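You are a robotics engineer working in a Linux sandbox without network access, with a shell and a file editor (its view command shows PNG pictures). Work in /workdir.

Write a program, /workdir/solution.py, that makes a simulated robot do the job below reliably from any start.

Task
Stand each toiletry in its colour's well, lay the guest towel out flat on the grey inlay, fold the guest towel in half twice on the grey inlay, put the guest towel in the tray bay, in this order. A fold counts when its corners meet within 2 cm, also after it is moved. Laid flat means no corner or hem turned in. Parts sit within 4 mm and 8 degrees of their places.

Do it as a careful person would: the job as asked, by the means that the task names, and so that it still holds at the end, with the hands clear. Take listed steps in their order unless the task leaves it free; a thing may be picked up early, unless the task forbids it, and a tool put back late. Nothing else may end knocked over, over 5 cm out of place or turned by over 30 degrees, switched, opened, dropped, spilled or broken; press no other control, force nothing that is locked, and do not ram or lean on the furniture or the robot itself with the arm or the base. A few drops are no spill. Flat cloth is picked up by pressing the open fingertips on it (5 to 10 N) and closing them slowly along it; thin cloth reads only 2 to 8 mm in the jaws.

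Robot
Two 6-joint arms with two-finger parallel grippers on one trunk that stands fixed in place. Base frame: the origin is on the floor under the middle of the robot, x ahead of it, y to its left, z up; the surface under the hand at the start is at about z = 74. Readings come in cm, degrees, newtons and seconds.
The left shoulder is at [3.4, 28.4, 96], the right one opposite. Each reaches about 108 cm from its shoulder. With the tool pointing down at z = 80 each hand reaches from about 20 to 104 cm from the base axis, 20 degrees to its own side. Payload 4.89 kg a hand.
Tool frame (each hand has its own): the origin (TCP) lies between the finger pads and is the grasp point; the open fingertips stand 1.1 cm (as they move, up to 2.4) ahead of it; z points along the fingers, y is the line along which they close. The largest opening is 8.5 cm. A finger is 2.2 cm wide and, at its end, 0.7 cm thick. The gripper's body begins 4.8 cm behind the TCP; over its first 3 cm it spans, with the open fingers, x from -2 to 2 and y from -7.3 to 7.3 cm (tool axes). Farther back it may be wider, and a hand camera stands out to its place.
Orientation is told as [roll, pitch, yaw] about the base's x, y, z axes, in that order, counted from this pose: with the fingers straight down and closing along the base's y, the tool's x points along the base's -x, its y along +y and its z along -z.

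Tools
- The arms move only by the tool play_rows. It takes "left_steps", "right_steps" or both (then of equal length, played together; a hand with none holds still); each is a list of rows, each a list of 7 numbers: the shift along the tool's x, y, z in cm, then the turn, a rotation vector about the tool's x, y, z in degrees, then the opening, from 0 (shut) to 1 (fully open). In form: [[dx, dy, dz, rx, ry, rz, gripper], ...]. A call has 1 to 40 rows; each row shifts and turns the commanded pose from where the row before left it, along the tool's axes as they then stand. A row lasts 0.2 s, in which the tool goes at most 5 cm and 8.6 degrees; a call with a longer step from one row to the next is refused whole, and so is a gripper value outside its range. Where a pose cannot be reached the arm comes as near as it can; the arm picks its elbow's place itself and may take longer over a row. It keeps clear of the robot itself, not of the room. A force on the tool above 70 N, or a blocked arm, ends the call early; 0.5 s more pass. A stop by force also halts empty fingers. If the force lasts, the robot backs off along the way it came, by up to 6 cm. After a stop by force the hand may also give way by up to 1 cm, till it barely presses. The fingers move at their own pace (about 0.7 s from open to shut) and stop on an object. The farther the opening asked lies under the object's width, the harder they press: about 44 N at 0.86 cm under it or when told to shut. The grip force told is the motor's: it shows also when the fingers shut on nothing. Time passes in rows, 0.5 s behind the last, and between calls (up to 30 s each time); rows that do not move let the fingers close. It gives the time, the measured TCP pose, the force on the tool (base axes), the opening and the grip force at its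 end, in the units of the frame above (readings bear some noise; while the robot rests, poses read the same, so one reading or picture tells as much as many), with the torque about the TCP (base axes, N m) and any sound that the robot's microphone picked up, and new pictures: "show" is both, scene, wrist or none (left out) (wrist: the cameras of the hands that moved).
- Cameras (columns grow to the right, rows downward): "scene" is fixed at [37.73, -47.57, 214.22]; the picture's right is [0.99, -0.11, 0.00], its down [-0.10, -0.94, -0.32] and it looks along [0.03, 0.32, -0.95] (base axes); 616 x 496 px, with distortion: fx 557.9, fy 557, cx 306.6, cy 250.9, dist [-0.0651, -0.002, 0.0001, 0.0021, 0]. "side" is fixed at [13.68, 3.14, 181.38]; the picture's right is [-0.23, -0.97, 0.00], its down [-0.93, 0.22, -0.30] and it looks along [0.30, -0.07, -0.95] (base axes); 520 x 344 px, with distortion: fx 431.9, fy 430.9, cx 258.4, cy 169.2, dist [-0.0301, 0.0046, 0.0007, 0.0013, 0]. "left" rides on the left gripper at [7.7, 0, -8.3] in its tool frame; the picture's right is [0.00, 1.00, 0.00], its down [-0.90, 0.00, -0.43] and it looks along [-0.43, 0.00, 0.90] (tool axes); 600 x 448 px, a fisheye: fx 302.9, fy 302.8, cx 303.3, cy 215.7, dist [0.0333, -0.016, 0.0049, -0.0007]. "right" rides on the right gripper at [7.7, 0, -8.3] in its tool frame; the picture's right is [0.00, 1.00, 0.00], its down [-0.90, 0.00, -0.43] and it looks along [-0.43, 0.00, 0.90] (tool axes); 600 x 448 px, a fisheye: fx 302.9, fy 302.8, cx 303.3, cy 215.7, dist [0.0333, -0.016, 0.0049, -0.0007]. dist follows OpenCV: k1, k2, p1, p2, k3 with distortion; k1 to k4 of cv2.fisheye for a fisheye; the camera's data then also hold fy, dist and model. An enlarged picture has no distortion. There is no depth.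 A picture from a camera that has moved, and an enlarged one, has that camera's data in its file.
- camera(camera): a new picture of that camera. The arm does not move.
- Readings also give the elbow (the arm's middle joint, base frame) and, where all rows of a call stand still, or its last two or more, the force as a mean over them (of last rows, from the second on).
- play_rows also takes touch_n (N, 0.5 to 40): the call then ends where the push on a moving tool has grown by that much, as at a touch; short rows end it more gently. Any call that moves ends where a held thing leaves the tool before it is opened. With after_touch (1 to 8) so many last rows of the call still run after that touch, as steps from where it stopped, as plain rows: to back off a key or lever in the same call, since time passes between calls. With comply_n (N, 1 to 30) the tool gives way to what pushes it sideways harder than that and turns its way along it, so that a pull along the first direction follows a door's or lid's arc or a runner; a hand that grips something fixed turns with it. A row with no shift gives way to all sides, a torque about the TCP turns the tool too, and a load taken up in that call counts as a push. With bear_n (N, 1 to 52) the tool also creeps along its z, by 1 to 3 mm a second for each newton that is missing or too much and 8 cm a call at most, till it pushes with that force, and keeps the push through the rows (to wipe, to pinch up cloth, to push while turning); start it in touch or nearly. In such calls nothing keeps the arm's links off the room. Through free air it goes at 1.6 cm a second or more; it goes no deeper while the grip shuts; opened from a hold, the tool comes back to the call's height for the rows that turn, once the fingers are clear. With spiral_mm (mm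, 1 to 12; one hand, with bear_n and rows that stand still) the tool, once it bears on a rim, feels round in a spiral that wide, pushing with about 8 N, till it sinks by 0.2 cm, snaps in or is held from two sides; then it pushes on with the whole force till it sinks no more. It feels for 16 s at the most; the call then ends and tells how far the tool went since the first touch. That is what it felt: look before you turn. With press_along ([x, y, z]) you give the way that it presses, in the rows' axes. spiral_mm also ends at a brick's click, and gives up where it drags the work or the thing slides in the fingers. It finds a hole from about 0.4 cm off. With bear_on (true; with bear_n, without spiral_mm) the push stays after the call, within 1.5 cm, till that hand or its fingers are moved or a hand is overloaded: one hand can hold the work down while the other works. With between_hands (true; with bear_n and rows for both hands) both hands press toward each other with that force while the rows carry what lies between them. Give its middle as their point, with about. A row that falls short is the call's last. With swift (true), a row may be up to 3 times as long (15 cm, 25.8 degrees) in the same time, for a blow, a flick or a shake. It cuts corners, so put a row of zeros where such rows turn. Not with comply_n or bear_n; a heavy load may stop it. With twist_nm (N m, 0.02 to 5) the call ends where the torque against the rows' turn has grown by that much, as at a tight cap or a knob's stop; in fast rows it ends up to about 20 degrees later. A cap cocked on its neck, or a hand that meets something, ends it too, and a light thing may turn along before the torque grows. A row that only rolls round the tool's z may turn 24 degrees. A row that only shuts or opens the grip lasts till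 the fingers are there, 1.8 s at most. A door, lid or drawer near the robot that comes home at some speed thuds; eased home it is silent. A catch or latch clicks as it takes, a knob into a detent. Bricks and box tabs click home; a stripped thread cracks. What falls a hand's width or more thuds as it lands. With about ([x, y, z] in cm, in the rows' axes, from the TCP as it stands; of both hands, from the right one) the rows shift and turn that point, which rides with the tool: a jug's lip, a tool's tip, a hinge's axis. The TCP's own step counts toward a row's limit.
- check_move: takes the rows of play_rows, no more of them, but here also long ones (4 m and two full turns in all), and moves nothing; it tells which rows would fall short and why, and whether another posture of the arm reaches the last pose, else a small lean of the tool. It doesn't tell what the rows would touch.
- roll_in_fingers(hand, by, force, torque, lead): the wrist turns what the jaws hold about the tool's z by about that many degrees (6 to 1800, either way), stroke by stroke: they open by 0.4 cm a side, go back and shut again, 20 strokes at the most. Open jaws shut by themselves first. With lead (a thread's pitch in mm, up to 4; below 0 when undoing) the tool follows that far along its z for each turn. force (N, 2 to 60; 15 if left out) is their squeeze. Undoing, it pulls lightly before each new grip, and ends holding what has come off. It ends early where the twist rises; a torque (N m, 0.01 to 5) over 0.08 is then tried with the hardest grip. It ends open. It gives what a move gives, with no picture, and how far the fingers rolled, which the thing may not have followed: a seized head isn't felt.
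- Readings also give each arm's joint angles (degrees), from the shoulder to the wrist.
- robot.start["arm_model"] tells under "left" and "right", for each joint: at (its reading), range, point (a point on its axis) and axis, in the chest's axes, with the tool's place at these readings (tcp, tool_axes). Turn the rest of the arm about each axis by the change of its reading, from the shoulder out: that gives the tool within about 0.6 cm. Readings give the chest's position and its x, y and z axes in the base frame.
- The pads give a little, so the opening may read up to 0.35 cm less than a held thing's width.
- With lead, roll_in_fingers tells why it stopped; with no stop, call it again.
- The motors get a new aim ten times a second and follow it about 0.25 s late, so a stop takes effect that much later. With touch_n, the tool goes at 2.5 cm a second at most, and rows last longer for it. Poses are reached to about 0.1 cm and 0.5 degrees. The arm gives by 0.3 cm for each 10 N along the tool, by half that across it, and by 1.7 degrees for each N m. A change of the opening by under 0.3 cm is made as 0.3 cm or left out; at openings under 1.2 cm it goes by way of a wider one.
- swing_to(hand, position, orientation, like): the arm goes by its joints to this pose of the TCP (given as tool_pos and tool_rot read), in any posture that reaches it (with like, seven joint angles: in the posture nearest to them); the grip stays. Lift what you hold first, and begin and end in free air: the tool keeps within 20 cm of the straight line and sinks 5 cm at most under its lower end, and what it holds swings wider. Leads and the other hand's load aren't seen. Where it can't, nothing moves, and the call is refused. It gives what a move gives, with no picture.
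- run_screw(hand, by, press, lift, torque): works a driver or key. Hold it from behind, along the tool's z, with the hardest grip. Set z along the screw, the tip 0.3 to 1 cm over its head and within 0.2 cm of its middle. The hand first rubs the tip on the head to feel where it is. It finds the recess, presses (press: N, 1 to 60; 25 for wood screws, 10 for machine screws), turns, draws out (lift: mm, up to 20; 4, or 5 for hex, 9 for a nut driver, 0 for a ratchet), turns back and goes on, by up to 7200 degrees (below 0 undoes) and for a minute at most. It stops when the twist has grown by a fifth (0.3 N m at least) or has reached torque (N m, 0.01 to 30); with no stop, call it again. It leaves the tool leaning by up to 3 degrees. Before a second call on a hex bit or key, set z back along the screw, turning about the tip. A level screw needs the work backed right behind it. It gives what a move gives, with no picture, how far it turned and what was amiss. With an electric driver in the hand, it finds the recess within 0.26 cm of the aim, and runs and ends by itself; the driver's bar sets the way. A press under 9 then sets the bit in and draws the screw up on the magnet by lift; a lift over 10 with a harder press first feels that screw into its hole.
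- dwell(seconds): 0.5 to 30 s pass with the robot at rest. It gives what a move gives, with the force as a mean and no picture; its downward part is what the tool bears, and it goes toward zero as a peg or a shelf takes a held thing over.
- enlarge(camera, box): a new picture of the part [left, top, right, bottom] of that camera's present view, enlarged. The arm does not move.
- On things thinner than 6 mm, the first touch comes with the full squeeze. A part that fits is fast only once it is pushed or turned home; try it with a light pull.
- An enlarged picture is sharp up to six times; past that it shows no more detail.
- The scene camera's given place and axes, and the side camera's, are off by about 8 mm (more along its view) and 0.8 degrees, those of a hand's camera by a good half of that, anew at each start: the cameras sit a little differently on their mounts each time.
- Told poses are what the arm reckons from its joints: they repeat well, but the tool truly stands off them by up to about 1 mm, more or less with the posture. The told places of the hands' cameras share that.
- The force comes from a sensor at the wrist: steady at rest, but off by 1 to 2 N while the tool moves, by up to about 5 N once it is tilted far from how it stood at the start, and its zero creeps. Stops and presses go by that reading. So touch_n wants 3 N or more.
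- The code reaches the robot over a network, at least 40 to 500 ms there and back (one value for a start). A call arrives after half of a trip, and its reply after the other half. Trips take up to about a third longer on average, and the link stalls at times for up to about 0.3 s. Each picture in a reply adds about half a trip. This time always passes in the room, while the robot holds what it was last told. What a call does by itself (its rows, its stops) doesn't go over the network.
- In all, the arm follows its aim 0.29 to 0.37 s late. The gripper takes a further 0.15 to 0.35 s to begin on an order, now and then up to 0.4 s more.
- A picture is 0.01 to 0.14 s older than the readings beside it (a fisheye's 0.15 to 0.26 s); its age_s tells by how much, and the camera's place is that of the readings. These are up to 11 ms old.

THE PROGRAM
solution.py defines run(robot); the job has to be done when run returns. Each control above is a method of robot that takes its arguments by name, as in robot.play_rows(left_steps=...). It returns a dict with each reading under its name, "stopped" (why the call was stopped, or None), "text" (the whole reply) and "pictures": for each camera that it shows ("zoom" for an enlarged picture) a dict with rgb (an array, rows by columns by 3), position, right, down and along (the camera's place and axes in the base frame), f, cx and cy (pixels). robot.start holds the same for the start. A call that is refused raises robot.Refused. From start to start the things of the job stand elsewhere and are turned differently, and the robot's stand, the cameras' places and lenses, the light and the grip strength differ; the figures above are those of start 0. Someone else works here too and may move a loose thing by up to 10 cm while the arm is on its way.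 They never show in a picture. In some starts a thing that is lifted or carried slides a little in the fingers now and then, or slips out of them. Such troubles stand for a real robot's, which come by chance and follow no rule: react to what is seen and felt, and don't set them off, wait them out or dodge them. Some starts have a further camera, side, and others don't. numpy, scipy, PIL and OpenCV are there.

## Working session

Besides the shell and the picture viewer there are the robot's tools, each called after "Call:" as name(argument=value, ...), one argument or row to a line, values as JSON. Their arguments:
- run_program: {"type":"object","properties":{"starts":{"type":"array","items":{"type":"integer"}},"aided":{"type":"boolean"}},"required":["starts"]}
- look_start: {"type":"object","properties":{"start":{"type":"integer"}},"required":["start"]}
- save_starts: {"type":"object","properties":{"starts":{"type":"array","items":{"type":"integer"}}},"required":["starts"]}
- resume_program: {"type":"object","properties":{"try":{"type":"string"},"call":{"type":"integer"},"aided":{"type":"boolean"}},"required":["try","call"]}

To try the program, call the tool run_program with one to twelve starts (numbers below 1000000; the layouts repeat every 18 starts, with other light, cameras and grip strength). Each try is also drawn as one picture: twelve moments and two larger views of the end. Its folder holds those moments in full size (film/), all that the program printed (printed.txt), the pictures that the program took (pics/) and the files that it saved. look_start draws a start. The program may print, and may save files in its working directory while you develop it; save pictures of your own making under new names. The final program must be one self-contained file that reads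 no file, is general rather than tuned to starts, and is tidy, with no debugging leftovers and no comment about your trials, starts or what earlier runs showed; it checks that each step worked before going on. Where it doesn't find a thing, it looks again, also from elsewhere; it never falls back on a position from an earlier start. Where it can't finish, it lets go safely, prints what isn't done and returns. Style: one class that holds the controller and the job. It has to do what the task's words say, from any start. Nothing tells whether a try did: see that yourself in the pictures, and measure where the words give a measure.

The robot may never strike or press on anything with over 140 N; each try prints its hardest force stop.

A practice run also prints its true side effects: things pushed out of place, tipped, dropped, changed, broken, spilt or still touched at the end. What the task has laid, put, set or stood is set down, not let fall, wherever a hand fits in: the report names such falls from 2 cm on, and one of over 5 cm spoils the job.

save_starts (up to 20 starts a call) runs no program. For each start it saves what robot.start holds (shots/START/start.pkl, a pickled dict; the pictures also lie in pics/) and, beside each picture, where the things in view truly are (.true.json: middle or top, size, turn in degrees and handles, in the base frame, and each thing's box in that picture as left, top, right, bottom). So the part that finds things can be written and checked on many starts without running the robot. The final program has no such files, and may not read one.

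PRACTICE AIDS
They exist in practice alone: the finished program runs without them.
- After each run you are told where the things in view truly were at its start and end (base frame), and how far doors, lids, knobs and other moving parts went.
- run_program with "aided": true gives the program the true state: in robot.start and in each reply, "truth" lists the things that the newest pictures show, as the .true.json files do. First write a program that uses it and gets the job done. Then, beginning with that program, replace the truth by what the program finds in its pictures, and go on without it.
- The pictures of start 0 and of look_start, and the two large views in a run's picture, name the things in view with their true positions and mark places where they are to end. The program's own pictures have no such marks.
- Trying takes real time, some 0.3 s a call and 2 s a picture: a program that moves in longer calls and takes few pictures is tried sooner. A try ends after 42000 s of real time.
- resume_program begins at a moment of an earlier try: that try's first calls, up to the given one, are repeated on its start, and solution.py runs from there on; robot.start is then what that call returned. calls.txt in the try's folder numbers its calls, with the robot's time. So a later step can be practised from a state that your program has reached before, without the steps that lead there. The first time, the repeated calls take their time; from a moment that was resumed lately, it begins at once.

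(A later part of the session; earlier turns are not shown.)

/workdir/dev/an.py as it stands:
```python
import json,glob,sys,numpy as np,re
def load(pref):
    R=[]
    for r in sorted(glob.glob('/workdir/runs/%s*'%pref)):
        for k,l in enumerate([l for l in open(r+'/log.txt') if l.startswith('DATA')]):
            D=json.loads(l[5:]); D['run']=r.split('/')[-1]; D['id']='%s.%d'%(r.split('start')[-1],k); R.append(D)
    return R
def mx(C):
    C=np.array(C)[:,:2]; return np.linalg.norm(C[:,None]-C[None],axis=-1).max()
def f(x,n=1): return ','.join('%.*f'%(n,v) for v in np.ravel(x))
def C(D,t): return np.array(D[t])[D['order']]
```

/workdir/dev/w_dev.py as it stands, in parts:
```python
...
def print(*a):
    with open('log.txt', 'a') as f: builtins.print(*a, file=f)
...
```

```bash
cd /workdir/dev; cat > an2.py <<'EOF'
from an import *
for D in load(sys.argv[1]):
    if 'order' not in D: continue
    s='%s L%s a%d w%s '%(D['id'],D.get('lays'),D['lean'],f(D.get('w1',[]),2).replace('0.','.'))
    if 'one' in D:
        c=C(D,'one'); s+='n%s f%s m%s%s'%(f((c[1]-c[0])[:2]),f((c[2]-c[3])[:2]),f(D['misses']),'' if D['ok1'] else ' X')
    if 'two' in D: s+=' |%.1f/%.1f%s'%(mx(D['two']),mx(D['est2']),'' if D['ok2'] else ' X')
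    if 'bay' in D: s+=' |%.1f/%.1f%s'%(mx(D['bay']),D['gap'],'' if D['ok3'] else ' X')
    print(s.replace('0.','.')+(' e' if D['limit']==2.6 else ''))
EOF
python3 an2.py 044
```

```text
4.0 L2 a8 w.32,.53 n-.5,-.7 f-1.1,-1.2 m-.7,-1.2 X
4.1 L5 a12 w.27,.27 n-.5,-.8 f-1.1,-.9 m-.6,-1.1 X
4.2 L1 a12 w.68,.27 n-.7,-1.8 f-1.2,-1.1 m-1.8,-1.0 X
4.3 L1 a12 w.27,.27 n-.9,-1.1 f-1.6,-1.4 m-.8,-1.8 X
4.4 L1 a12 w.32,.27 n-.7,-1.0 f-1.4,-.5 m-.9,-.9 |1.3/1.3 |1.5/1.3
41.0 L3 a12 w.32,.32 n-.8,-1.2 f-1.8,-.7 m-1.0,-.6 |1.4/1.3 |1.6/1.7
41.1 L5 a8 w.32,.41 n-.8,1.0 f-1.0,.1 m.7,.2 |2.0/2.1 |1.6/1.9 e
41.2 L4 a8 w.41,.44 n-1.0,-.7 f-1.5,-.1 m-.5,.2 |1.6/1.3 |1.6/1.4 e
42.0 L4 a4 w.43,.53 n-.9,-1.8 f-1.7,-1.4 m-2.0,-1.4 X
42.1 L2 a8 w.41,.43 n-.9,-.3 f-1.2,.3 m-.1,.5 |1.1/1.3 |1.1/1.1
42.2 L3 a12 w.29,.29 n-1.6,-1.2 f-1.9,-.6 m-1.2,-.9 |2.8/2.4 |2.5/1.3 e
42.3 L3 a4 w.36,.41 n-.8,.1 f-1.5,-.2 m.0,.2 |1.5/1.6 |1.2/1.3 e
43.0 L4 a12 w.76,.36 n-1.0,-2.1 f-1.7,-1.9 m-2.2,-1.9 X
43.1 L2 a12 w.73,.64 n-.7,-1.7 f-1.1,-2.0 m-1.6,-2.3 X
43.2 L6 a12 w.36,.31 n-.7,-1.1 f-1.1,-.8 m-1.1,-1.0 |1.4/1.5 |1.9/2.3 X
43.3 L5 a8 w 
43.4 L1 a8 w 
43.5 L4 a8 w.36,.39 n-1.1,-.3 f-2.1,.5 m-.3,.3 |1.6/1.6 |1.3/1.0
44.0 L2 a4 w.40,.44 n-.1,-1.3 f-1.1,-.5 m-1.3,-.1 X
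44.1 L2 a12 w.68,.32 n-.7,-1.9 f-1.3,-1.1 m-2.2,-.9 X
44.2 L1 a12 w.36,.68 n-.6,-1.2 f-.8,-1.7 m-1.1,-2.0 X
44.3 L1 a8 w.68,.44 n-1.0,-.3 f-1.3,.2 m-.1,.3 |1.4/1.4 |1.3/1.2
44.4 L4 a8 w.44,.44 n-.8,-.4 f-1.6,-.2 m-.0,.3 |1.2/1.1 |1.2/.8 e
45.0 L2 a12 w.28,.20 n-.7,-2.0 f-1.2,-2.5 m-1.3,-2.7 X
45.1 L3 a12 w.43,.28 n-.7,-1.6 f-1.6,-2.3 m-.8,-2.3 X
45.2 L2 a12 w.28,.28 n-1.2,-2.2 f-1.0,-2.5 m-1.4,-2.3 X
45.3 L2 a4 w.32,.36 n-1.4,-.1 f-2.0,1.0 m.4,1.4 X
45.4 L1 a12 w.36,.28 n-1.0,-1.6 f-1.8,-.9 m-1.6,-.7 X
45.5 L4 a4 w.36,.41 n-.7,.6 f-1.3,.7 m.5,-.2 |1.8/1.8
45.6 L3 a12 w.28,.69 n-1.1,-1.1 f-1.2,-2.0 m-1.0,-1.9 X
45.7 L3 a4 w.41,.28 n-1.0,-.1 f-2.2,-.7 m.1,-.9 |1.1/1.3 |1.1/1.4
46.0 L2 a8 w 
46.1 L1 a8 w.72,.40 n-.8,-1.0 f-.8,.3 m-1.1,.2 X
46.2 L8 a8 w.29,.75 n-.6,1.1 f-.9,.1 m.5,.3 |1.7/1.7
46.3 L4 a8 w 
46.4 L1 a12 w 
46.5 L1 a4 w.33,.48 n-1.0,-.6 f-1.4,.1 m-.7,.1 |1.4/1.5 |1.2/1.4
47.0 L2 a4 w.48,.44 n-.5,-1.3 f-1.2,-.2 m-1.4,-.0 X
47.1 L3 a4 w.59,.63 n-.6,.3 f-1.3,.0 m.2,.1 |1.4/1.9 X
47.2 L5 a4 w.44,.37 n-.2,-1.4 f-1.2,.5 m-1.3,.6 X
47.3 L2 a4 w.41,.48 n.1,.1 f-1.2,-1.4 m.2,-1.5 X
47.4 L2 a12 w.63,.44 n-.6,-.4 f-.9,-.4 m-.4,.1 |1.9/2.2 X
47.5 L2 a12 w.78,.59 n-1.0,-2.3 f-1.3,-1.7 m-2.5,-1.9 X
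47.6 L5 a4 w.63,.52 n-1.1,-.7 f-1.9,.1 m-.8,.6 |1.5/2.1 |1.7/1.1
48.0 L2 a12 w.28,.32 n-.9,-1.5 f-1.4,-1.1 m-1.4,-1.0 X
48.1 L1 a4 w.36,.44 n.1,-.4 f-.5,.0 m-.5,-.5 |1.4/1.9 X
48.2 L8 a4 w.36,.28 n-.1,-.2 f-1.1,-1.0 m.2,-.7 |1.0/1.3
48.3 L5 a12 w.32,.28 n-.7,-1.1 f-1.1,-1.8 m-.9,-1.8 X
48.4 L6 a12 w.72,.60 n-.7,-2.6 f-1.0,-2.0 m-2.6,-2.2 X
48.5 L3 a12 w.28,.28 n-1.3,-1.5 f-2.4,-1.0 m-1.5,-.9 X
48.6 L2 a4 w.48,.44 n-.8,-.6 f-2.2,.5 m-.5,.3 |1.3/1.4 |1.3/.3
49.0 L2 a12 w.63,.75 
49.1 L1 a4 w.39,.51 n-.5,.6 f-.6,.0 m1.1,.1 X
49.2 L4 a12 w.48,.63 n-.5,-1.6 f-.8,-2.1 m-1.6,-1.8 X
49.3 L1 a4 w.39,.36 n-.6,-1.4 f-2.0,.1 m-1.2,1.0 X
49.4 L3 a8 w.39,.27 n-1.3,-.5 f-1.0,1.0 m-.2,1.1
49.5 L5 a4 w.36,.39 n-.4,-.7 f-.9,.0 m-.9,.1 |.8/1.0 |.9/.8
```

```bash
cd /workdir/dev; ls; wc -l p*.py w_dev.py w_h.py; cat mk.sh; cat p0_head.py
```

```text
an.py
an2.py
base0.py
c1.py
c4.py
cal0_left.npy
cal0_right.npy
cam.py
ck.sh
cv.py
e1.py
e7.py
ed.py
fa.py
fb.py
gv.py
lg.sh
lib_g.py
mk.sh
mont.py
off.py
old
old_p3.txt
p0_head.py
p1_find.py
p2_bottles.py
p3_towel.py
show.sh
sm.py
sv.py
t1.py
t2.py
t3.py
t4.py
t5.py
t6.py
t7.py
t8.py
t_board.py
t_f2.py
t_f3.py
t_fold.py
t_heaps.py
t_ins.py
t_reach.py
t_roll.py
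t_seat.py
t_top.py
t_top2.py
truth.py
tv.py
vv.py
w_a.py
w_b.py
w_c.py
w_collect.py
w_d.py
w_dev.py
w_e.py
w_f.py
w_g.py
w_h.py
w_k.py
w_p.py
w_u.py
w_v.py
w_x.py
zc.py
zr.py
  488 p0_head.py
  244 p1_find.py
  344 p2_bottles.py
  484 p3_towel.py
   81 w_dev.py
   46 w_h.py
 1687 total
#!/bin/bash
# mk.sh X [RUN ...]: RUN = run prefixes whose calibrations are embedded for resume_program (resume at a move call)
cd /workdir; cat dev/p[0-9]_*.py dev/w_dev.py dev/w_$1.py > solution.py; shift
python3 - "$@" <<'PY' >> solution.py
import sys,pickle,glob,base64,re,zlib
S=[]
for a in sys.argv[1:]:
  for r in glob.glob('/workdir/runs/%s*'%a):
    d=pickle.load(open(sorted(glob.glob(r+'/v*.pkl'))[-1],'rb'))
    d={k:d[k] for k in ('origin','mount','grey','state','arm','board') if k in d}; d['run']=r.split('/')[-1]
    d['moves']=[(int(c),int(t),h,[float(x) for x in p.split(',')]) for c,t,h,p in re.findall(r'#(\d+) t(\d+) \S+ ([LR]) ([-\d.,]+)/',open(r+'/log.txt').read())]
    S.append(d)
print('STATE =',base64.b64encode(zlib.compress(pickle.dumps(S))) if S else None)
PY
python3 -c "import solution"; date
"""Stands the toiletries in their wells, then spreads, folds and stows the guest towel.

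Lengths are in cm, angles in degrees, forces in newtons. Places are told in the table frame: the
base's axes, with the origin on the middle of the grey inlay. A pose is a pair (place, tool axes).
"""
from collections import namedtuple
from itertools import product
from types import SimpleNamespace

import cv2
import numpy as np
from scipy import ndimage
from scipy.optimize import least_squares, minimize
from scipy.spatial.transform import Rotation

# The robot.
HANDS = ("left", "right")
SIDE = {"left": 1, "right": -1}
OTHER = {"left": "right", "right": "left"}
OPEN = 8.5
ROW_SECONDS = 0.2
UP = np.array([0.0, 0.0, 1.0])
FINGERS_DOWN = np.diag([-1.0, 1.0, -1.0])
CAMERA_BOX = np.array(list(product((6.0, 7.5, 9.0, 10.2), (-2.2, -0.7, 0.7, 2.2), (-7.6, -9.6, -11.6))))

# The work station.
TABLE_HEIGHT = 74.0
INLAY_HALF = np.array([19.0, 25.0])
FRONT_EDGE, LEFT_WALL, RIGHT_WALL = -22.0, 55.5, -61.5
SILL_X, SILL_Z = 24.0, 55.0
BOARD_TOP = 0.9

# Maps of the table top: rows run along x, columns along y.
CELL = 0.2
MAP_CORNER = np.array([-30.0, -64.0])
MAP_SHAPE = (380, 610)
PATCH = 160
CIRCLE = np.array([(np.cos(angle), np.sin(angle)) for angle in np.radians(np.arange(0, 360, 15))])

# The toiletries. A colour is a hue, its spread, and its least strength before grey and before wood.
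Colour = namedtuple("Colour", "hue spread on_grey on_wood")
Kind = namedtuple("Kind", "radius height colour")
TOILETRIES = {
    "green": Kind(1.5, 4.8, Colour(-136, 30, 0.17, 0.17)),
    "yellow": Kind(1.2, 7.2, Colour(-80, 12, 0.30, 0.55)),
    "purple": Kind(1.8, 5.6, Colour(58, 24, 0.17, 0.17)),
    "pink": Kind(1.3, 6.8, Colour(8, 22, 0.13, 0.15)),
    "blue": Kind(1.6, 7.0, Colour(143, 28, 0.22, 0.18)),
    "orange": Kind(1.4, 7.6, Colour(-47, 18, 0.30, 0.60)),
}
CAP_HEIGHT, CAP_SHARE = 1.5, 0.58
LABEL_BELOW_SHOULDER = np.array([2.35, 0.5])
SQUEEZE, RELEASE_SLACK = 0.9, 1.2
BY_THE_ENDS = ("left", "right")
Bottle = namedtuple("Bottle", "name foot axis")

# The tray, from its middle. The wells lie along its x in the order of TOILETRIES.
TRAY_HALF, TRAY_TOP, TRAY_FLOOR = np.array([15.0, 13.5]), 2.2, 0.6
WELL_X = {name: 4.9 * (index - 2.5) for index, name in enumerate(TOILETRIES)}
WELL_Y, WELL_PLAY, TAG_Y, TAG_HALF = -8.5, 0.08, -11.9, np.array([1.0, 1.3])
BAY_Y, BAY_HALF = 3.4, np.array([14.3, 9.4])
OVER_WELLS = (-1, -48, 20, 90, 24)

# The towel.
TOWEL_LONG, LAYER, HEAP_HEIGHT = 45.0, 0.6, 7.0
HEM_DEPTH, TIP_DEPTH, HEM_OPENING, PINCH_FORCE = 2.8, 3.3, 3.9, 10
CLEAN = 1.2
TOWEL_COLOUR = Colour(3, 24, 0.11, 0.11)
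Corner = namedtuple("Corner", "tip inward hems flaw short_hem_right")
NEAR_RIGHT, FAR_RIGHT, FAR_LEFT, NEAR_LEFT = range(4)
Grasp = namedtuple("Grasp", "spot axes inward slant")

# The rectangles that the towel makes, and how both hands take and lay its edge for each fold.
Lie = namedtuple("Lie", "layers size play")
FLAT, HALVED = Lie(1, (29.4, 44.6), 1.2), Lie(2, (30.2, 21.3), 2.0)
QUARTERED, STOWED = Lie(4, (14.9, 22.0), 2.0), Lie(4, (21.5, 14.9), 2.4)
Fold = namedtuple("Fold", "lie edge onto inset depth opening lean overhang end_lean")
FIRST_FOLD = Fold(FLAT, [NEAR_RIGHT, FAR_RIGHT], [NEAR_LEFT, FAR_LEFT], 1.3, 2.8, 3.9, 8, 3.2, 0)
SECOND_FOLD = Fold(HALVED, [FAR_LEFT, FAR_RIGHT], [NEAR_LEFT, NEAR_RIGHT], 1.8, -3.2, 4.6, -10, -2.8, 25)
Half = namedtuple("Half", "quad lowest_corner margin overshoots")
CORNER_LIMIT = 2.0
CREASE_DEPTH, CREASE_OPENING, CREASE_LEAN, TOW_LEAN = 3.5, 5.0, 25, -12


def unit(vector):
    vector = np.asarray(vector, float)
    return vector / (np.linalg.norm(vector, axis=-1, keepdims=True) + 1e-12)


def span(a, b):
    return np.linalg.norm(np.subtract(a, b), axis=-1)


def wrap(angle, period=360):
    return (angle + period / 2) % period - period / 2


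def bearing(vector):
    return np.degrees(np.arctan2(vector[1], vector[0]))


def turn(axis, angle):
    return Rotation.from_rotvec(unit(axis) * np.radians(angle)).as_matrix()


def raised(points, height):
    """Points of the table's plane, put at a height."""
    points = np.asarray(points, float)[..., :2]
    return np.concatenate([points, np.full_like(points[..., :1], height)], -1)


def attitude(yaw=0.0, pitch=0.0):
    """Tool axes: fingers down, swung toward the hand's camera by pitch, then turned by yaw."""
    return turn(UP, yaw) @ turn([0, 1, 0], pitch) @ FINGERS_DOWN


def tip_ahead(opening):
    """How far the fingertips stand ahead of the TCP."""
    return np.sqrt(5.75 ** 2 - (opening / 2 - 0.57) ** 2) - 3.3


def rectangle(middle, half):
    return np.array([[-1, -1], [1, -1], [1, 1], [-1, 1]]) * half + middle


def placed(frame, points):
    """Table places of points that are given in a frame (x, y, yaw)."""
    return np.asarray(points) @ turn(UP, frame[2])[:2, :2].T + frame[:2]


def to_cells(points):
    return (np.asarray(points)[..., :2] - MAP_CORNER) / CELL


def from_cells(cells):
    return np.asarray(cells) * CELL + MAP_CORNER


def map_value(grid, points):
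    cells = np.clip(np.rint(to_cells(points)).astype(int), 0, np.subtract(MAP_SHAPE, 1))
    return grid[cells[..., 0], cells[..., 1]]


def map_polygon(points):
    """The convex hull of the points as a mask on the map."""
    hull = cv2.convexHull(np.rint(to_cells(points).reshape(-1, 2)[:, ::-1] * 16).astype(np.int32))
    return cv2.fillConvexPoly(np.zeros(MAP_SHAPE, np.uint8), hull, 1, shift=4) > 0


def distance_from(mask):
    return cv2.distanceTransform(np.uint8(~mask), cv2.DIST_L2, 5) * CELL


def grown(mask, by):
    """A mask on the map, widened or (below zero) narrowed."""
    return distance_from(mask) <= by if by >= 0 else distance_from(~mask) > -by


def largest_part(mask):
    labels, count = ndimage.label(mask)
    return labels == 1 + np.argmax(np.bincount(labels.ravel())[1:]) if count else mask


def sample(image, pixels):
    flat = pixels.reshape(-1, pixels.shape[-2], 2).astype(np.float32)
    values = cv2.remap(image, flat, None, cv2.INTER_LINEAR)
    return values.reshape(pixels.shape[:-1] + image.shape[2:])


def tint(rgb):
    """Hue and strength of colours that are told relative to the inlay's grey."""
    red, green, blue = np.moveaxis(np.log(np.maximum(rgb, 1e-3)), -1, 0)
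    return np.degrees(np.arctan2(blue - green, red - green)), np.hypot(red - green, blue - green)


def descend(cost, start, steps):
    """The nearest minimum of a cost, sought with first steps of the given sizes."""
    simplex = np.vstack([np.zeros(len(steps)), np.eye(len(steps))])
    options = dict(initial_simplex=simplex, xatol=0.06, fatol=np.inf, maxfev=200)
    return start + steps * minimize(lambda x: cost(start + steps * x), simplex[0],
                                    method="Nelder-Mead", options=options).x


def require(condition, complaint):
    """Ends the present step, which its caller may try anew."""
    if not condition:
        raise RuntimeError(complaint)


class Housekeeper:
    """The controller of both arms, and the job."""

    def __init__(self, robot):
        self.robot = robot
        self.reading = robot.start
        hands_middle = np.mean([robot.start[hand + "_tool_pos"] for hand in HANDS], axis=0)
        self.origin = raised(hands_middle, TABLE_HEIGHT)
        self.opening = {hand: OPEN for hand in HANDS}
        self.mount_error = {hand: np.zeros(6) for hand in HANDS}
        self.grey = {hand: np.full(3, 170.0) for hand in HANDS}
        self.map_points = from_cells(np.moveaxis(np.indices(MAP_SHAPE), 0, -1))
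        self.towel = np.zeros(MAP_SHAPE, bool)
        self.stripes = np.zeros(MAP_SHAPE, bool)
        self.shades = np.zeros(MAP_SHAPE, np.float32)
        self.board = np.zeros(MAP_SHAPE, bool)
        self.clutter = np.zeros(MAP_SHAPE, bool)
        self.inlay = map_polygon(rectangle([0, 0], INLAY_HALF))
        self.tray = None
        self.bottles = {}
        self.seated = set()
        self.held = dict.fromkeys(HANDS)
        self.slant = dict.fromkeys(HANDS, 0.0)
        self.setbacks = dict.fromkeys(TOILETRIES, 0)
        self.relays = self.variety = 0
        self.corner_gap = np.inf
        self.chance = np.random.default_rng(0)

    # ---------------------------------------------------------------- moving

    def pose(self, hand):
        axes = Rotation.from_euler("xyz", self.reading[hand + "_tool_rot"], degrees=True)
        return self.reading[hand + "_tool_pos"] - self.origin, axes.as_matrix() @ FINGERS_DOWN

    def width(self, hand):
        return self.reading[hand + "_grip_width"]

    def force(self, hand):
        return np.array(self.reading[hand + "_wrist_force"])

    def arm(self, hand, place, axes):
        """The arm's posture for a pose: heading, stretch, wrist angles and the wrist's housings."""
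        base = np.add(self.robot.start["arm_model"][hand]["point"][0],
                      self.reading["chest position"]) - self.origin
        wrist = place - 24.2 * axes[:, 2]
        offset = np.arcsin(13.4 / max(span(wrist[:2], base[:2]), 14.0))
        heading = bearing(wrist - base) + SIDE[hand] * np.degrees(offset)
        across = turn(UP, heading)[:, 1]
        ahead = unit(np.cross(axes[:, 2], across))
        knee = wrist - 10.0 * ahead
        outward = SIDE[hand] * across
        housings = np.array([wrist, knee, knee + 13.4 * outward])
        x, y, z = housings.T
        return SimpleNamespace(
            heading=heading,
            stretch=span(housings[2], base),
            bend=np.degrees(np.arcsin(np.clip(axes[:, 2] @ outward, -1, 1))),
            roll=np.degrees(np.arctan2(-axes[:, 1] @ ahead, -axes[:, 0] @ ahead)),
            housings=housings,
            wall=np.min([LEFT_WALL - y, y - RIGHT_WALL, np.maximum(SILL_X - x, SILL_Z - z)]))

    def coordinates(self, hand, place, axes):
        """A pose as place, lean and yaw; between such, the wrist stays inside its range."""
        place = np.asarray(place, float)
        lean = unit(np.cross(-UP, axes[:, 2])) * np.arccos(np.clip(-axes[2, 2], -1, 1))
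        yaw = bearing(Rotation.from_rotvec(-lean).apply(-axes[:, 0]))
        heading = self.arm(hand, place, axes).heading
        return np.array([*place, *np.degrees(lean[:2]), heading + wrap(yaw - heading)])

    @staticmethod
    def pose_at(coordinates):
        lean = Rotation.from_rotvec(np.radians([*coordinates[3:5], 0.0])).as_matrix()
        return coordinates[:3], lean @ attitude(coordinates[5])

    def play(self, rows, **options):
        """Plays rows whose last number is the opening in cm. Returns why they stopped, if so."""
        for first in range(0, len(next(iter(rows.values()))), 40):
            steps = {hand + "_steps": [[*map(float, row[:6]), float(row[6]) / OPEN]
                                       for row in rows[hand][first:first + 40]] for hand in rows}
            self.reading = self.robot.play_rows(**steps, **options)
            if self.reading["stopped"]:
                break
        return self.reading["stopped"]

    def move(self, *waypoints, speed=22.0, smooth=2, **options):
        """Goes through waypoints, each a dict of poses by hand. Tells whether a touch ended it."""
        hands = list(waypoints[0])
        path = [np.array([self.coordinates(hand, *self.pose(hand)) for hand in hands])]
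        for waypoint in waypoints:
            require(all(self.arm(hand, *waypoint[hand]).wall > 6.2 for hand in hands), "a wall is in the way")
            goal = np.array([self.coordinates(hand, *waypoint[hand]) for hand in hands])
            count = max(span(goal[:, :3], path[-1][:, :3]).max() / (speed * ROW_SECONDS),
                        span(goal[:, 3:], path[-1][:, 3:]).max() / 7.5, 1)
            path += list(np.linspace(path[-1], goal, int(np.ceil(count)) + 1)[1:])
        path = path[:1] * (smooth - 1) + path + path[-1:] * (smooth - 1)
        path = [np.mean(path[i:i + smooth], axis=0) for i in range(len(path) - smooth + 1)]
        rows = {hand: [] for hand in hands}
        while len(path) > 1:
            steps = [self.step(self.pose_at(a), self.pose_at(b)) for a, b in zip(*path[:2])]
            if max(np.linalg.norm(step[3:]) for step in steps) > 8.5:
                path.insert(1, (path[0] + path[1]) / 2)
                continue
            path.pop(0)
            for hand, step in zip(hands, steps):
                rows[hand].append([*step, self.opening[hand]])
        stopped = self.play(rows, **options)
        require(not stopped or "touch_n" in options and "left the tool" not in stopped, stopped)
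        for hand in [] if stopped else hands:
            miss = self.step(self.pose(hand), waypoints[-1][hand])
            require(span(miss[:3], 0) < 1.8 and span(miss[3:], 0) < 5, f"the {hand} arm fell short")
        return bool(stopped)

    @staticmethod
    def step(start, end):
        turning = Rotation.from_matrix(start[1].T @ end[1]).as_rotvec()
        return np.array([*(start[1].T @ (end[0] - start[0])), *np.degrees(turning)])

    def shift(self, hands, by, **options):
        poses = {hand: self.pose(hand) for hand in hands}
        return self.move({hand: (place + by, axes) for hand, (place, axes) in poses.items()},
                         **options)

    def grip(self, hands, opening, rows=1):
        steps = {hand: [[0] * 6 + [width] for width in
                        np.linspace(self.opening[hand], opening, rows + 1)[1:]] for hand in hands}
        self.opening.update(dict.fromkeys(hands, opening))
        self.play(steps)

    def rest(self, rows=2):
        self.play({hand: [[0] * 6 + [self.opening[hand]]] * rows for hand in HANDS})

    @staticmethod
    def gripper_shape(opening):
        """Points on the gripper in the tool frame, by finger, section and point."""
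        tip, half = tip_ahead(opening), opening / 2
        cuts = np.array([(tip, 1.1, half, half + 0.75), (tip - 3.7, 1.15, half, half + 1.5),
                         (tip - 4.6, 1.95, half - 0.2, half + 3.1),
                         (-7.8, 2.0, 0.0, 5.6 + 0.4 * half), (-10.0, 3.6, 0.0, 4.6 + 0.3 * half),
                         (-22.0, 3.8, 0.0, 3.8)])
        z, wide, inner, outer = np.linspace(cuts[:-1], cuts[1:], 7).transpose(2, 1, 0)
        outline = list(product((-1, 0, 1), (0, 0.33, 0.67, 1)))
        return np.array([np.concatenate(
            [np.stack([x * wide, side * (inner + y * (outer - inner)), z], -1) for x, y in outline],
            axis=1) for side in (1, -1)])

    # ---------------------------------------------------------------- seeing

    def look(self, hand):
        return self.view_of(hand, self.robot.camera(camera=hand)["pictures"][hand])

    def view_of(self, hand, picture):
        """A picture with its camera's true place, what the fingers leave free, and true colours."""
        view = SimpleNamespace(hand=hand, picture=picture)
        self.mount(view, self.mount_error[hand])
        raw = cv2.GaussianBlur(picture["rgb"].astype(np.float32), (0, 0), 0.7) + 4
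        free = np.zeros(raw.shape[:2], np.uint8)
        cv2.circle(free, (int(picture["cx"]), int(picture["cy"])), 335, 1, -1)
        place, axes = self.pose(hand)
        free[int(self.project(view, place + axes @ [3.7, 0, -6.0])[1]):] = 0
        for finger in self.gripper_shape(self.width(hand)):
            for section in finger[:3]:
                pixels = self.project(view, place + section @ axes.T).astype(np.int32)
                cv2.fillConvexPoly(free, cv2.convexHull(pixels), 0)
        view.free = cv2.erode(free, np.ones((7, 7)), borderValue=0).astype(np.float32)
        inlay = np.mgrid[-17:17:0.5, -23:20:0.5].transpose(1, 2, 0)
        pixels = self.project(view, raised(inlay, 0))
        colours = np.maximum(sample(raw, pixels), 60)
        redness = ndimage.maximum_filter(np.log(colours[..., 0] / colours[..., 1]), 5)
        usable = (sample(view.free, pixels) > 0.99) & (colours.min(axis=-1) > 60)
        colours, redness = colours[usable], redness[usable]
        if len(colours) > 600 and np.percentile(redness, 8) < 0.13:
            self.grey[hand] = np.median(colours[redness < np.percentile(redness, 8) + 0.05], axis=0)
        view.rgb = (raw / self.grey[hand]).astype(np.float32)
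        behind = self.locate(view, np.indices(free.shape[::-1]).T, 0)
        on_grey = (np.abs(behind[..., :2]) < INLAY_HALF - 0.4).all(axis=-1)
        on_grey |= map_value(grown(self.board, -1), behind)
        view.colours = {name: self.likeness(view.rgb, kind.colour, on_grey) * view.free
                        for name, kind in TOILETRIES.items()}
        return view

    @staticmethod
    def likeness(rgb, colour, on_grey=True):
        """From 0 to 1, how well pixels agree with a colour."""
        hue, strength = tint(rgb)
        least = np.where(on_grey, colour.on_grey, colour.on_wood).astype(np.float32)
        return (np.clip((colour.spread - np.abs(wrap(hue - colour.hue))) / 6 + 0.5, 0, 1)
                * np.clip(2.5 * strength / least - 2, 0, 1) * (rgb.max(axis=-1) > 0.16))

    def mount(self, view, error):
        told = np.column_stack([view.picture[key] for key in ("right", "down", "along")])
        view.place = view.picture["position"] + told @ error[:3] - self.origin
        view.axes = told @ Rotation.from_rotvec(np.radians(error[3:])).as_matrix()

    @staticmethod
    def project(view, points):
        lens = view.picture
        local = (points - view.place) @ view.axes
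        off_axis = np.hypot(local[..., 0], local[..., 1]) + 1e-9
        angle = np.minimum(np.arctan2(off_axis, local[..., 2]), 1.5)
        scale = angle * np.polyval([*lens["dist"][::-1], 1], angle ** 2) / off_axis
        return (lens["cx"], lens["cy"]) + local[..., :2] * scale[..., None] * (lens["f"], lens["fy"])

    @staticmethod
    def locate(view, pixels, height):
        """Where the rays of pixels meet a level plane."""
        lens = view.picture
        flat = (np.asarray(pixels, float) - (lens["cx"], lens["cy"])) / (lens["f"], lens["fy"])
        angle = bent = np.linalg.norm(flat, axis=-1, keepdims=True) + 1e-9
        for _ in range(5):
            angle = bent / np.polyval([*lens["dist"][::-1], 1], angle ** 2)
        rays = np.concatenate([flat / bent * np.sin(angle), np.cos(angle)], -1) @ view.axes.T
        return view.place + rays * (height - view.place[2]) / np.minimum(rays[..., 2:], -1e-3)

    def top_view(self, views, height):
        """The map's colours, each from the steepest view of it, and the mask of what is seen."""
        points = raised(self.map_points, height)
        rgb, best = np.ones(MAP_SHAPE + (3,), np.float32), np.full(MAP_SHAPE, 0.5)
        for view in views:
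            pixels = self.project(view, points)
            steep = unit(view.place - points)[..., 2] * (sample(view.free, pixels) > 0.99)
            rgb[steep > best] = sample(view.rgb, pixels)[steep > best]
            best = np.maximum(best, steep)
        return rgb, best > 0.5

    def find_inlay(self, views):
        """Moves the origin to the grey rectangle in the wood. Tells whether there is one."""
        rgb, seen = self.top_view(views, 0)
        warmth = np.clip(np.log(rgb[..., 0] / rgb[..., 2]) - 0.22, -0.2, 0.2)
        warmth *= seen & (rgb.min(axis=-1) > 0.3)
        inner = np.pad(np.zeros(np.rint(2 * INLAY_HALF / CELL).astype(int) - 20), 10,
                       constant_values=-1)
        pattern = np.pad(inner, 10, constant_values=1).astype(np.float32)
        match = cv2.filter2D(warmth, -1, pattern / np.abs(pattern).sum(),
                             borderType=cv2.BORDER_CONSTANT)
        if match.max() < 0.05:
            return False
        self.origin = self.origin + raised(self.map_points[match == match.max()][0], 0)
        return True

    def inlay_edges(self, view, middle, yaw, reach):
        """Pixels on the inlay's rim, each with that side's normal and the pixels per cm across."""
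        found = []
        across = np.arange(-reach - 0.8, reach + 0.81, 0.05)
        for normal in np.array([[1, 0], [-1, 0], [0, 1], [0, -1]]):
            length = INLAY_HALF @ np.abs(normal[::-1]) - 1
            along = np.arange(-length, length, 0.1)[:, None, None] * normal[::-1]
            points = raised(normal * INLAY_HALF + along + across[:, None] * normal, 0)
            pixels = self.project(view, points @ turn(UP, yaw).T + raised(middle, 0))
            colours = ndimage.uniform_filter1d(sample(view.rgb, pixels), 5, axis=0)[2::5]
            slopes = ndimage.gaussian_filter1d(colours[..., 0] - colours[..., 2], 3, order=1)
            for line, colour, slope in zip(pixels[2::5], colours, slopes):
                k = 16 + np.argmax(slope[16:-16])
                if colour[k - 14:k + 15].min() < 0.25 or slope[k] <= max(slope[k - 1], slope[k + 1]):
                    continue
                red, green, blue = np.log(colour[k + 10] / colour[k - 10])
                if red - blue > 0.25 and 0.3 < (green - blue) / (red - blue) < 0.9 > abs(green) * 3:
                    low, peak, high = slope[k - 1:k + 2]
                    stride = line[k + 1] - line[k]
                    pixel = line[k] + stride * (high - low) / (4 * peak - 2 * low - 2 * high)
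                    found.append([*pixel, *normal, np.linalg.norm(stride) / 0.05])
        return np.reshape(found, (-1, 5))

    def fit_mount(self, views):
        """Fits a hand camera's mounting error and the inlay's middle to the inlay's rim."""
        def misfit(guess):
            parts = [guess[:6], guess[9:]]
            for view, edge in zip(views, edges):
                self.mount(view, guess[:6])
                points = self.locate(view, edge[:, :2], 0) - raised(guess[6:8], 0)
                out = ((points @ turn(UP, guess[8]))[:, :2] * edge[:, 2:4]).sum(axis=1)
                parts.append((out - np.abs(edge[:, 2:4]) @ INLAY_HALF) * edge[:, 4] - guess[9])
            return np.concatenate(parts)

        best = np.zeros(10)
        for reach in (2.2, 0.6):
            for view in views:
                self.mount(view, best[:6])
            edges = [self.inlay_edges(view, best[6:8], best[8], reach) for view in views]
            fit = least_squares(misfit, best, loss="soft_l1", f_scale=0.3)
            best = fit.x
        require(len(fit.fun) > 200 and np.median(np.abs(fit.fun)) < 0.8, "the inlay is not clear")
        return best[:6], best[6:8]

    def calibrate(self, height):
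        """Finds the inlay, and from several views of it how the cameras sit on the hands."""
        def both_look(x, y, z, yaw, pitch):
            self.move({hand: ([x, side * y, z], attitude(side * yaw, pitch))
                       for hand, side in SIDE.items()})
            return [self.look(hand) for hand in HANDS]

        views = both_look(0, 20, height, 0, 15)
        require(self.find_inlay(views), "the inlay is not in sight")
        for station in ((-1, 17, 26, 70, 35), (-12, 18, 16, 0, 10), (-1, 21, 26, -80, 10)):
            views += both_look(*station)
        middles = []
        for hand in HANDS:
            self.mount_error[hand], middle = self.fit_mount([v for v in views if v.hand == hand])
            middles.append(middle)
        self.origin = self.origin + raised(np.mean(middles, axis=0), 0)
```

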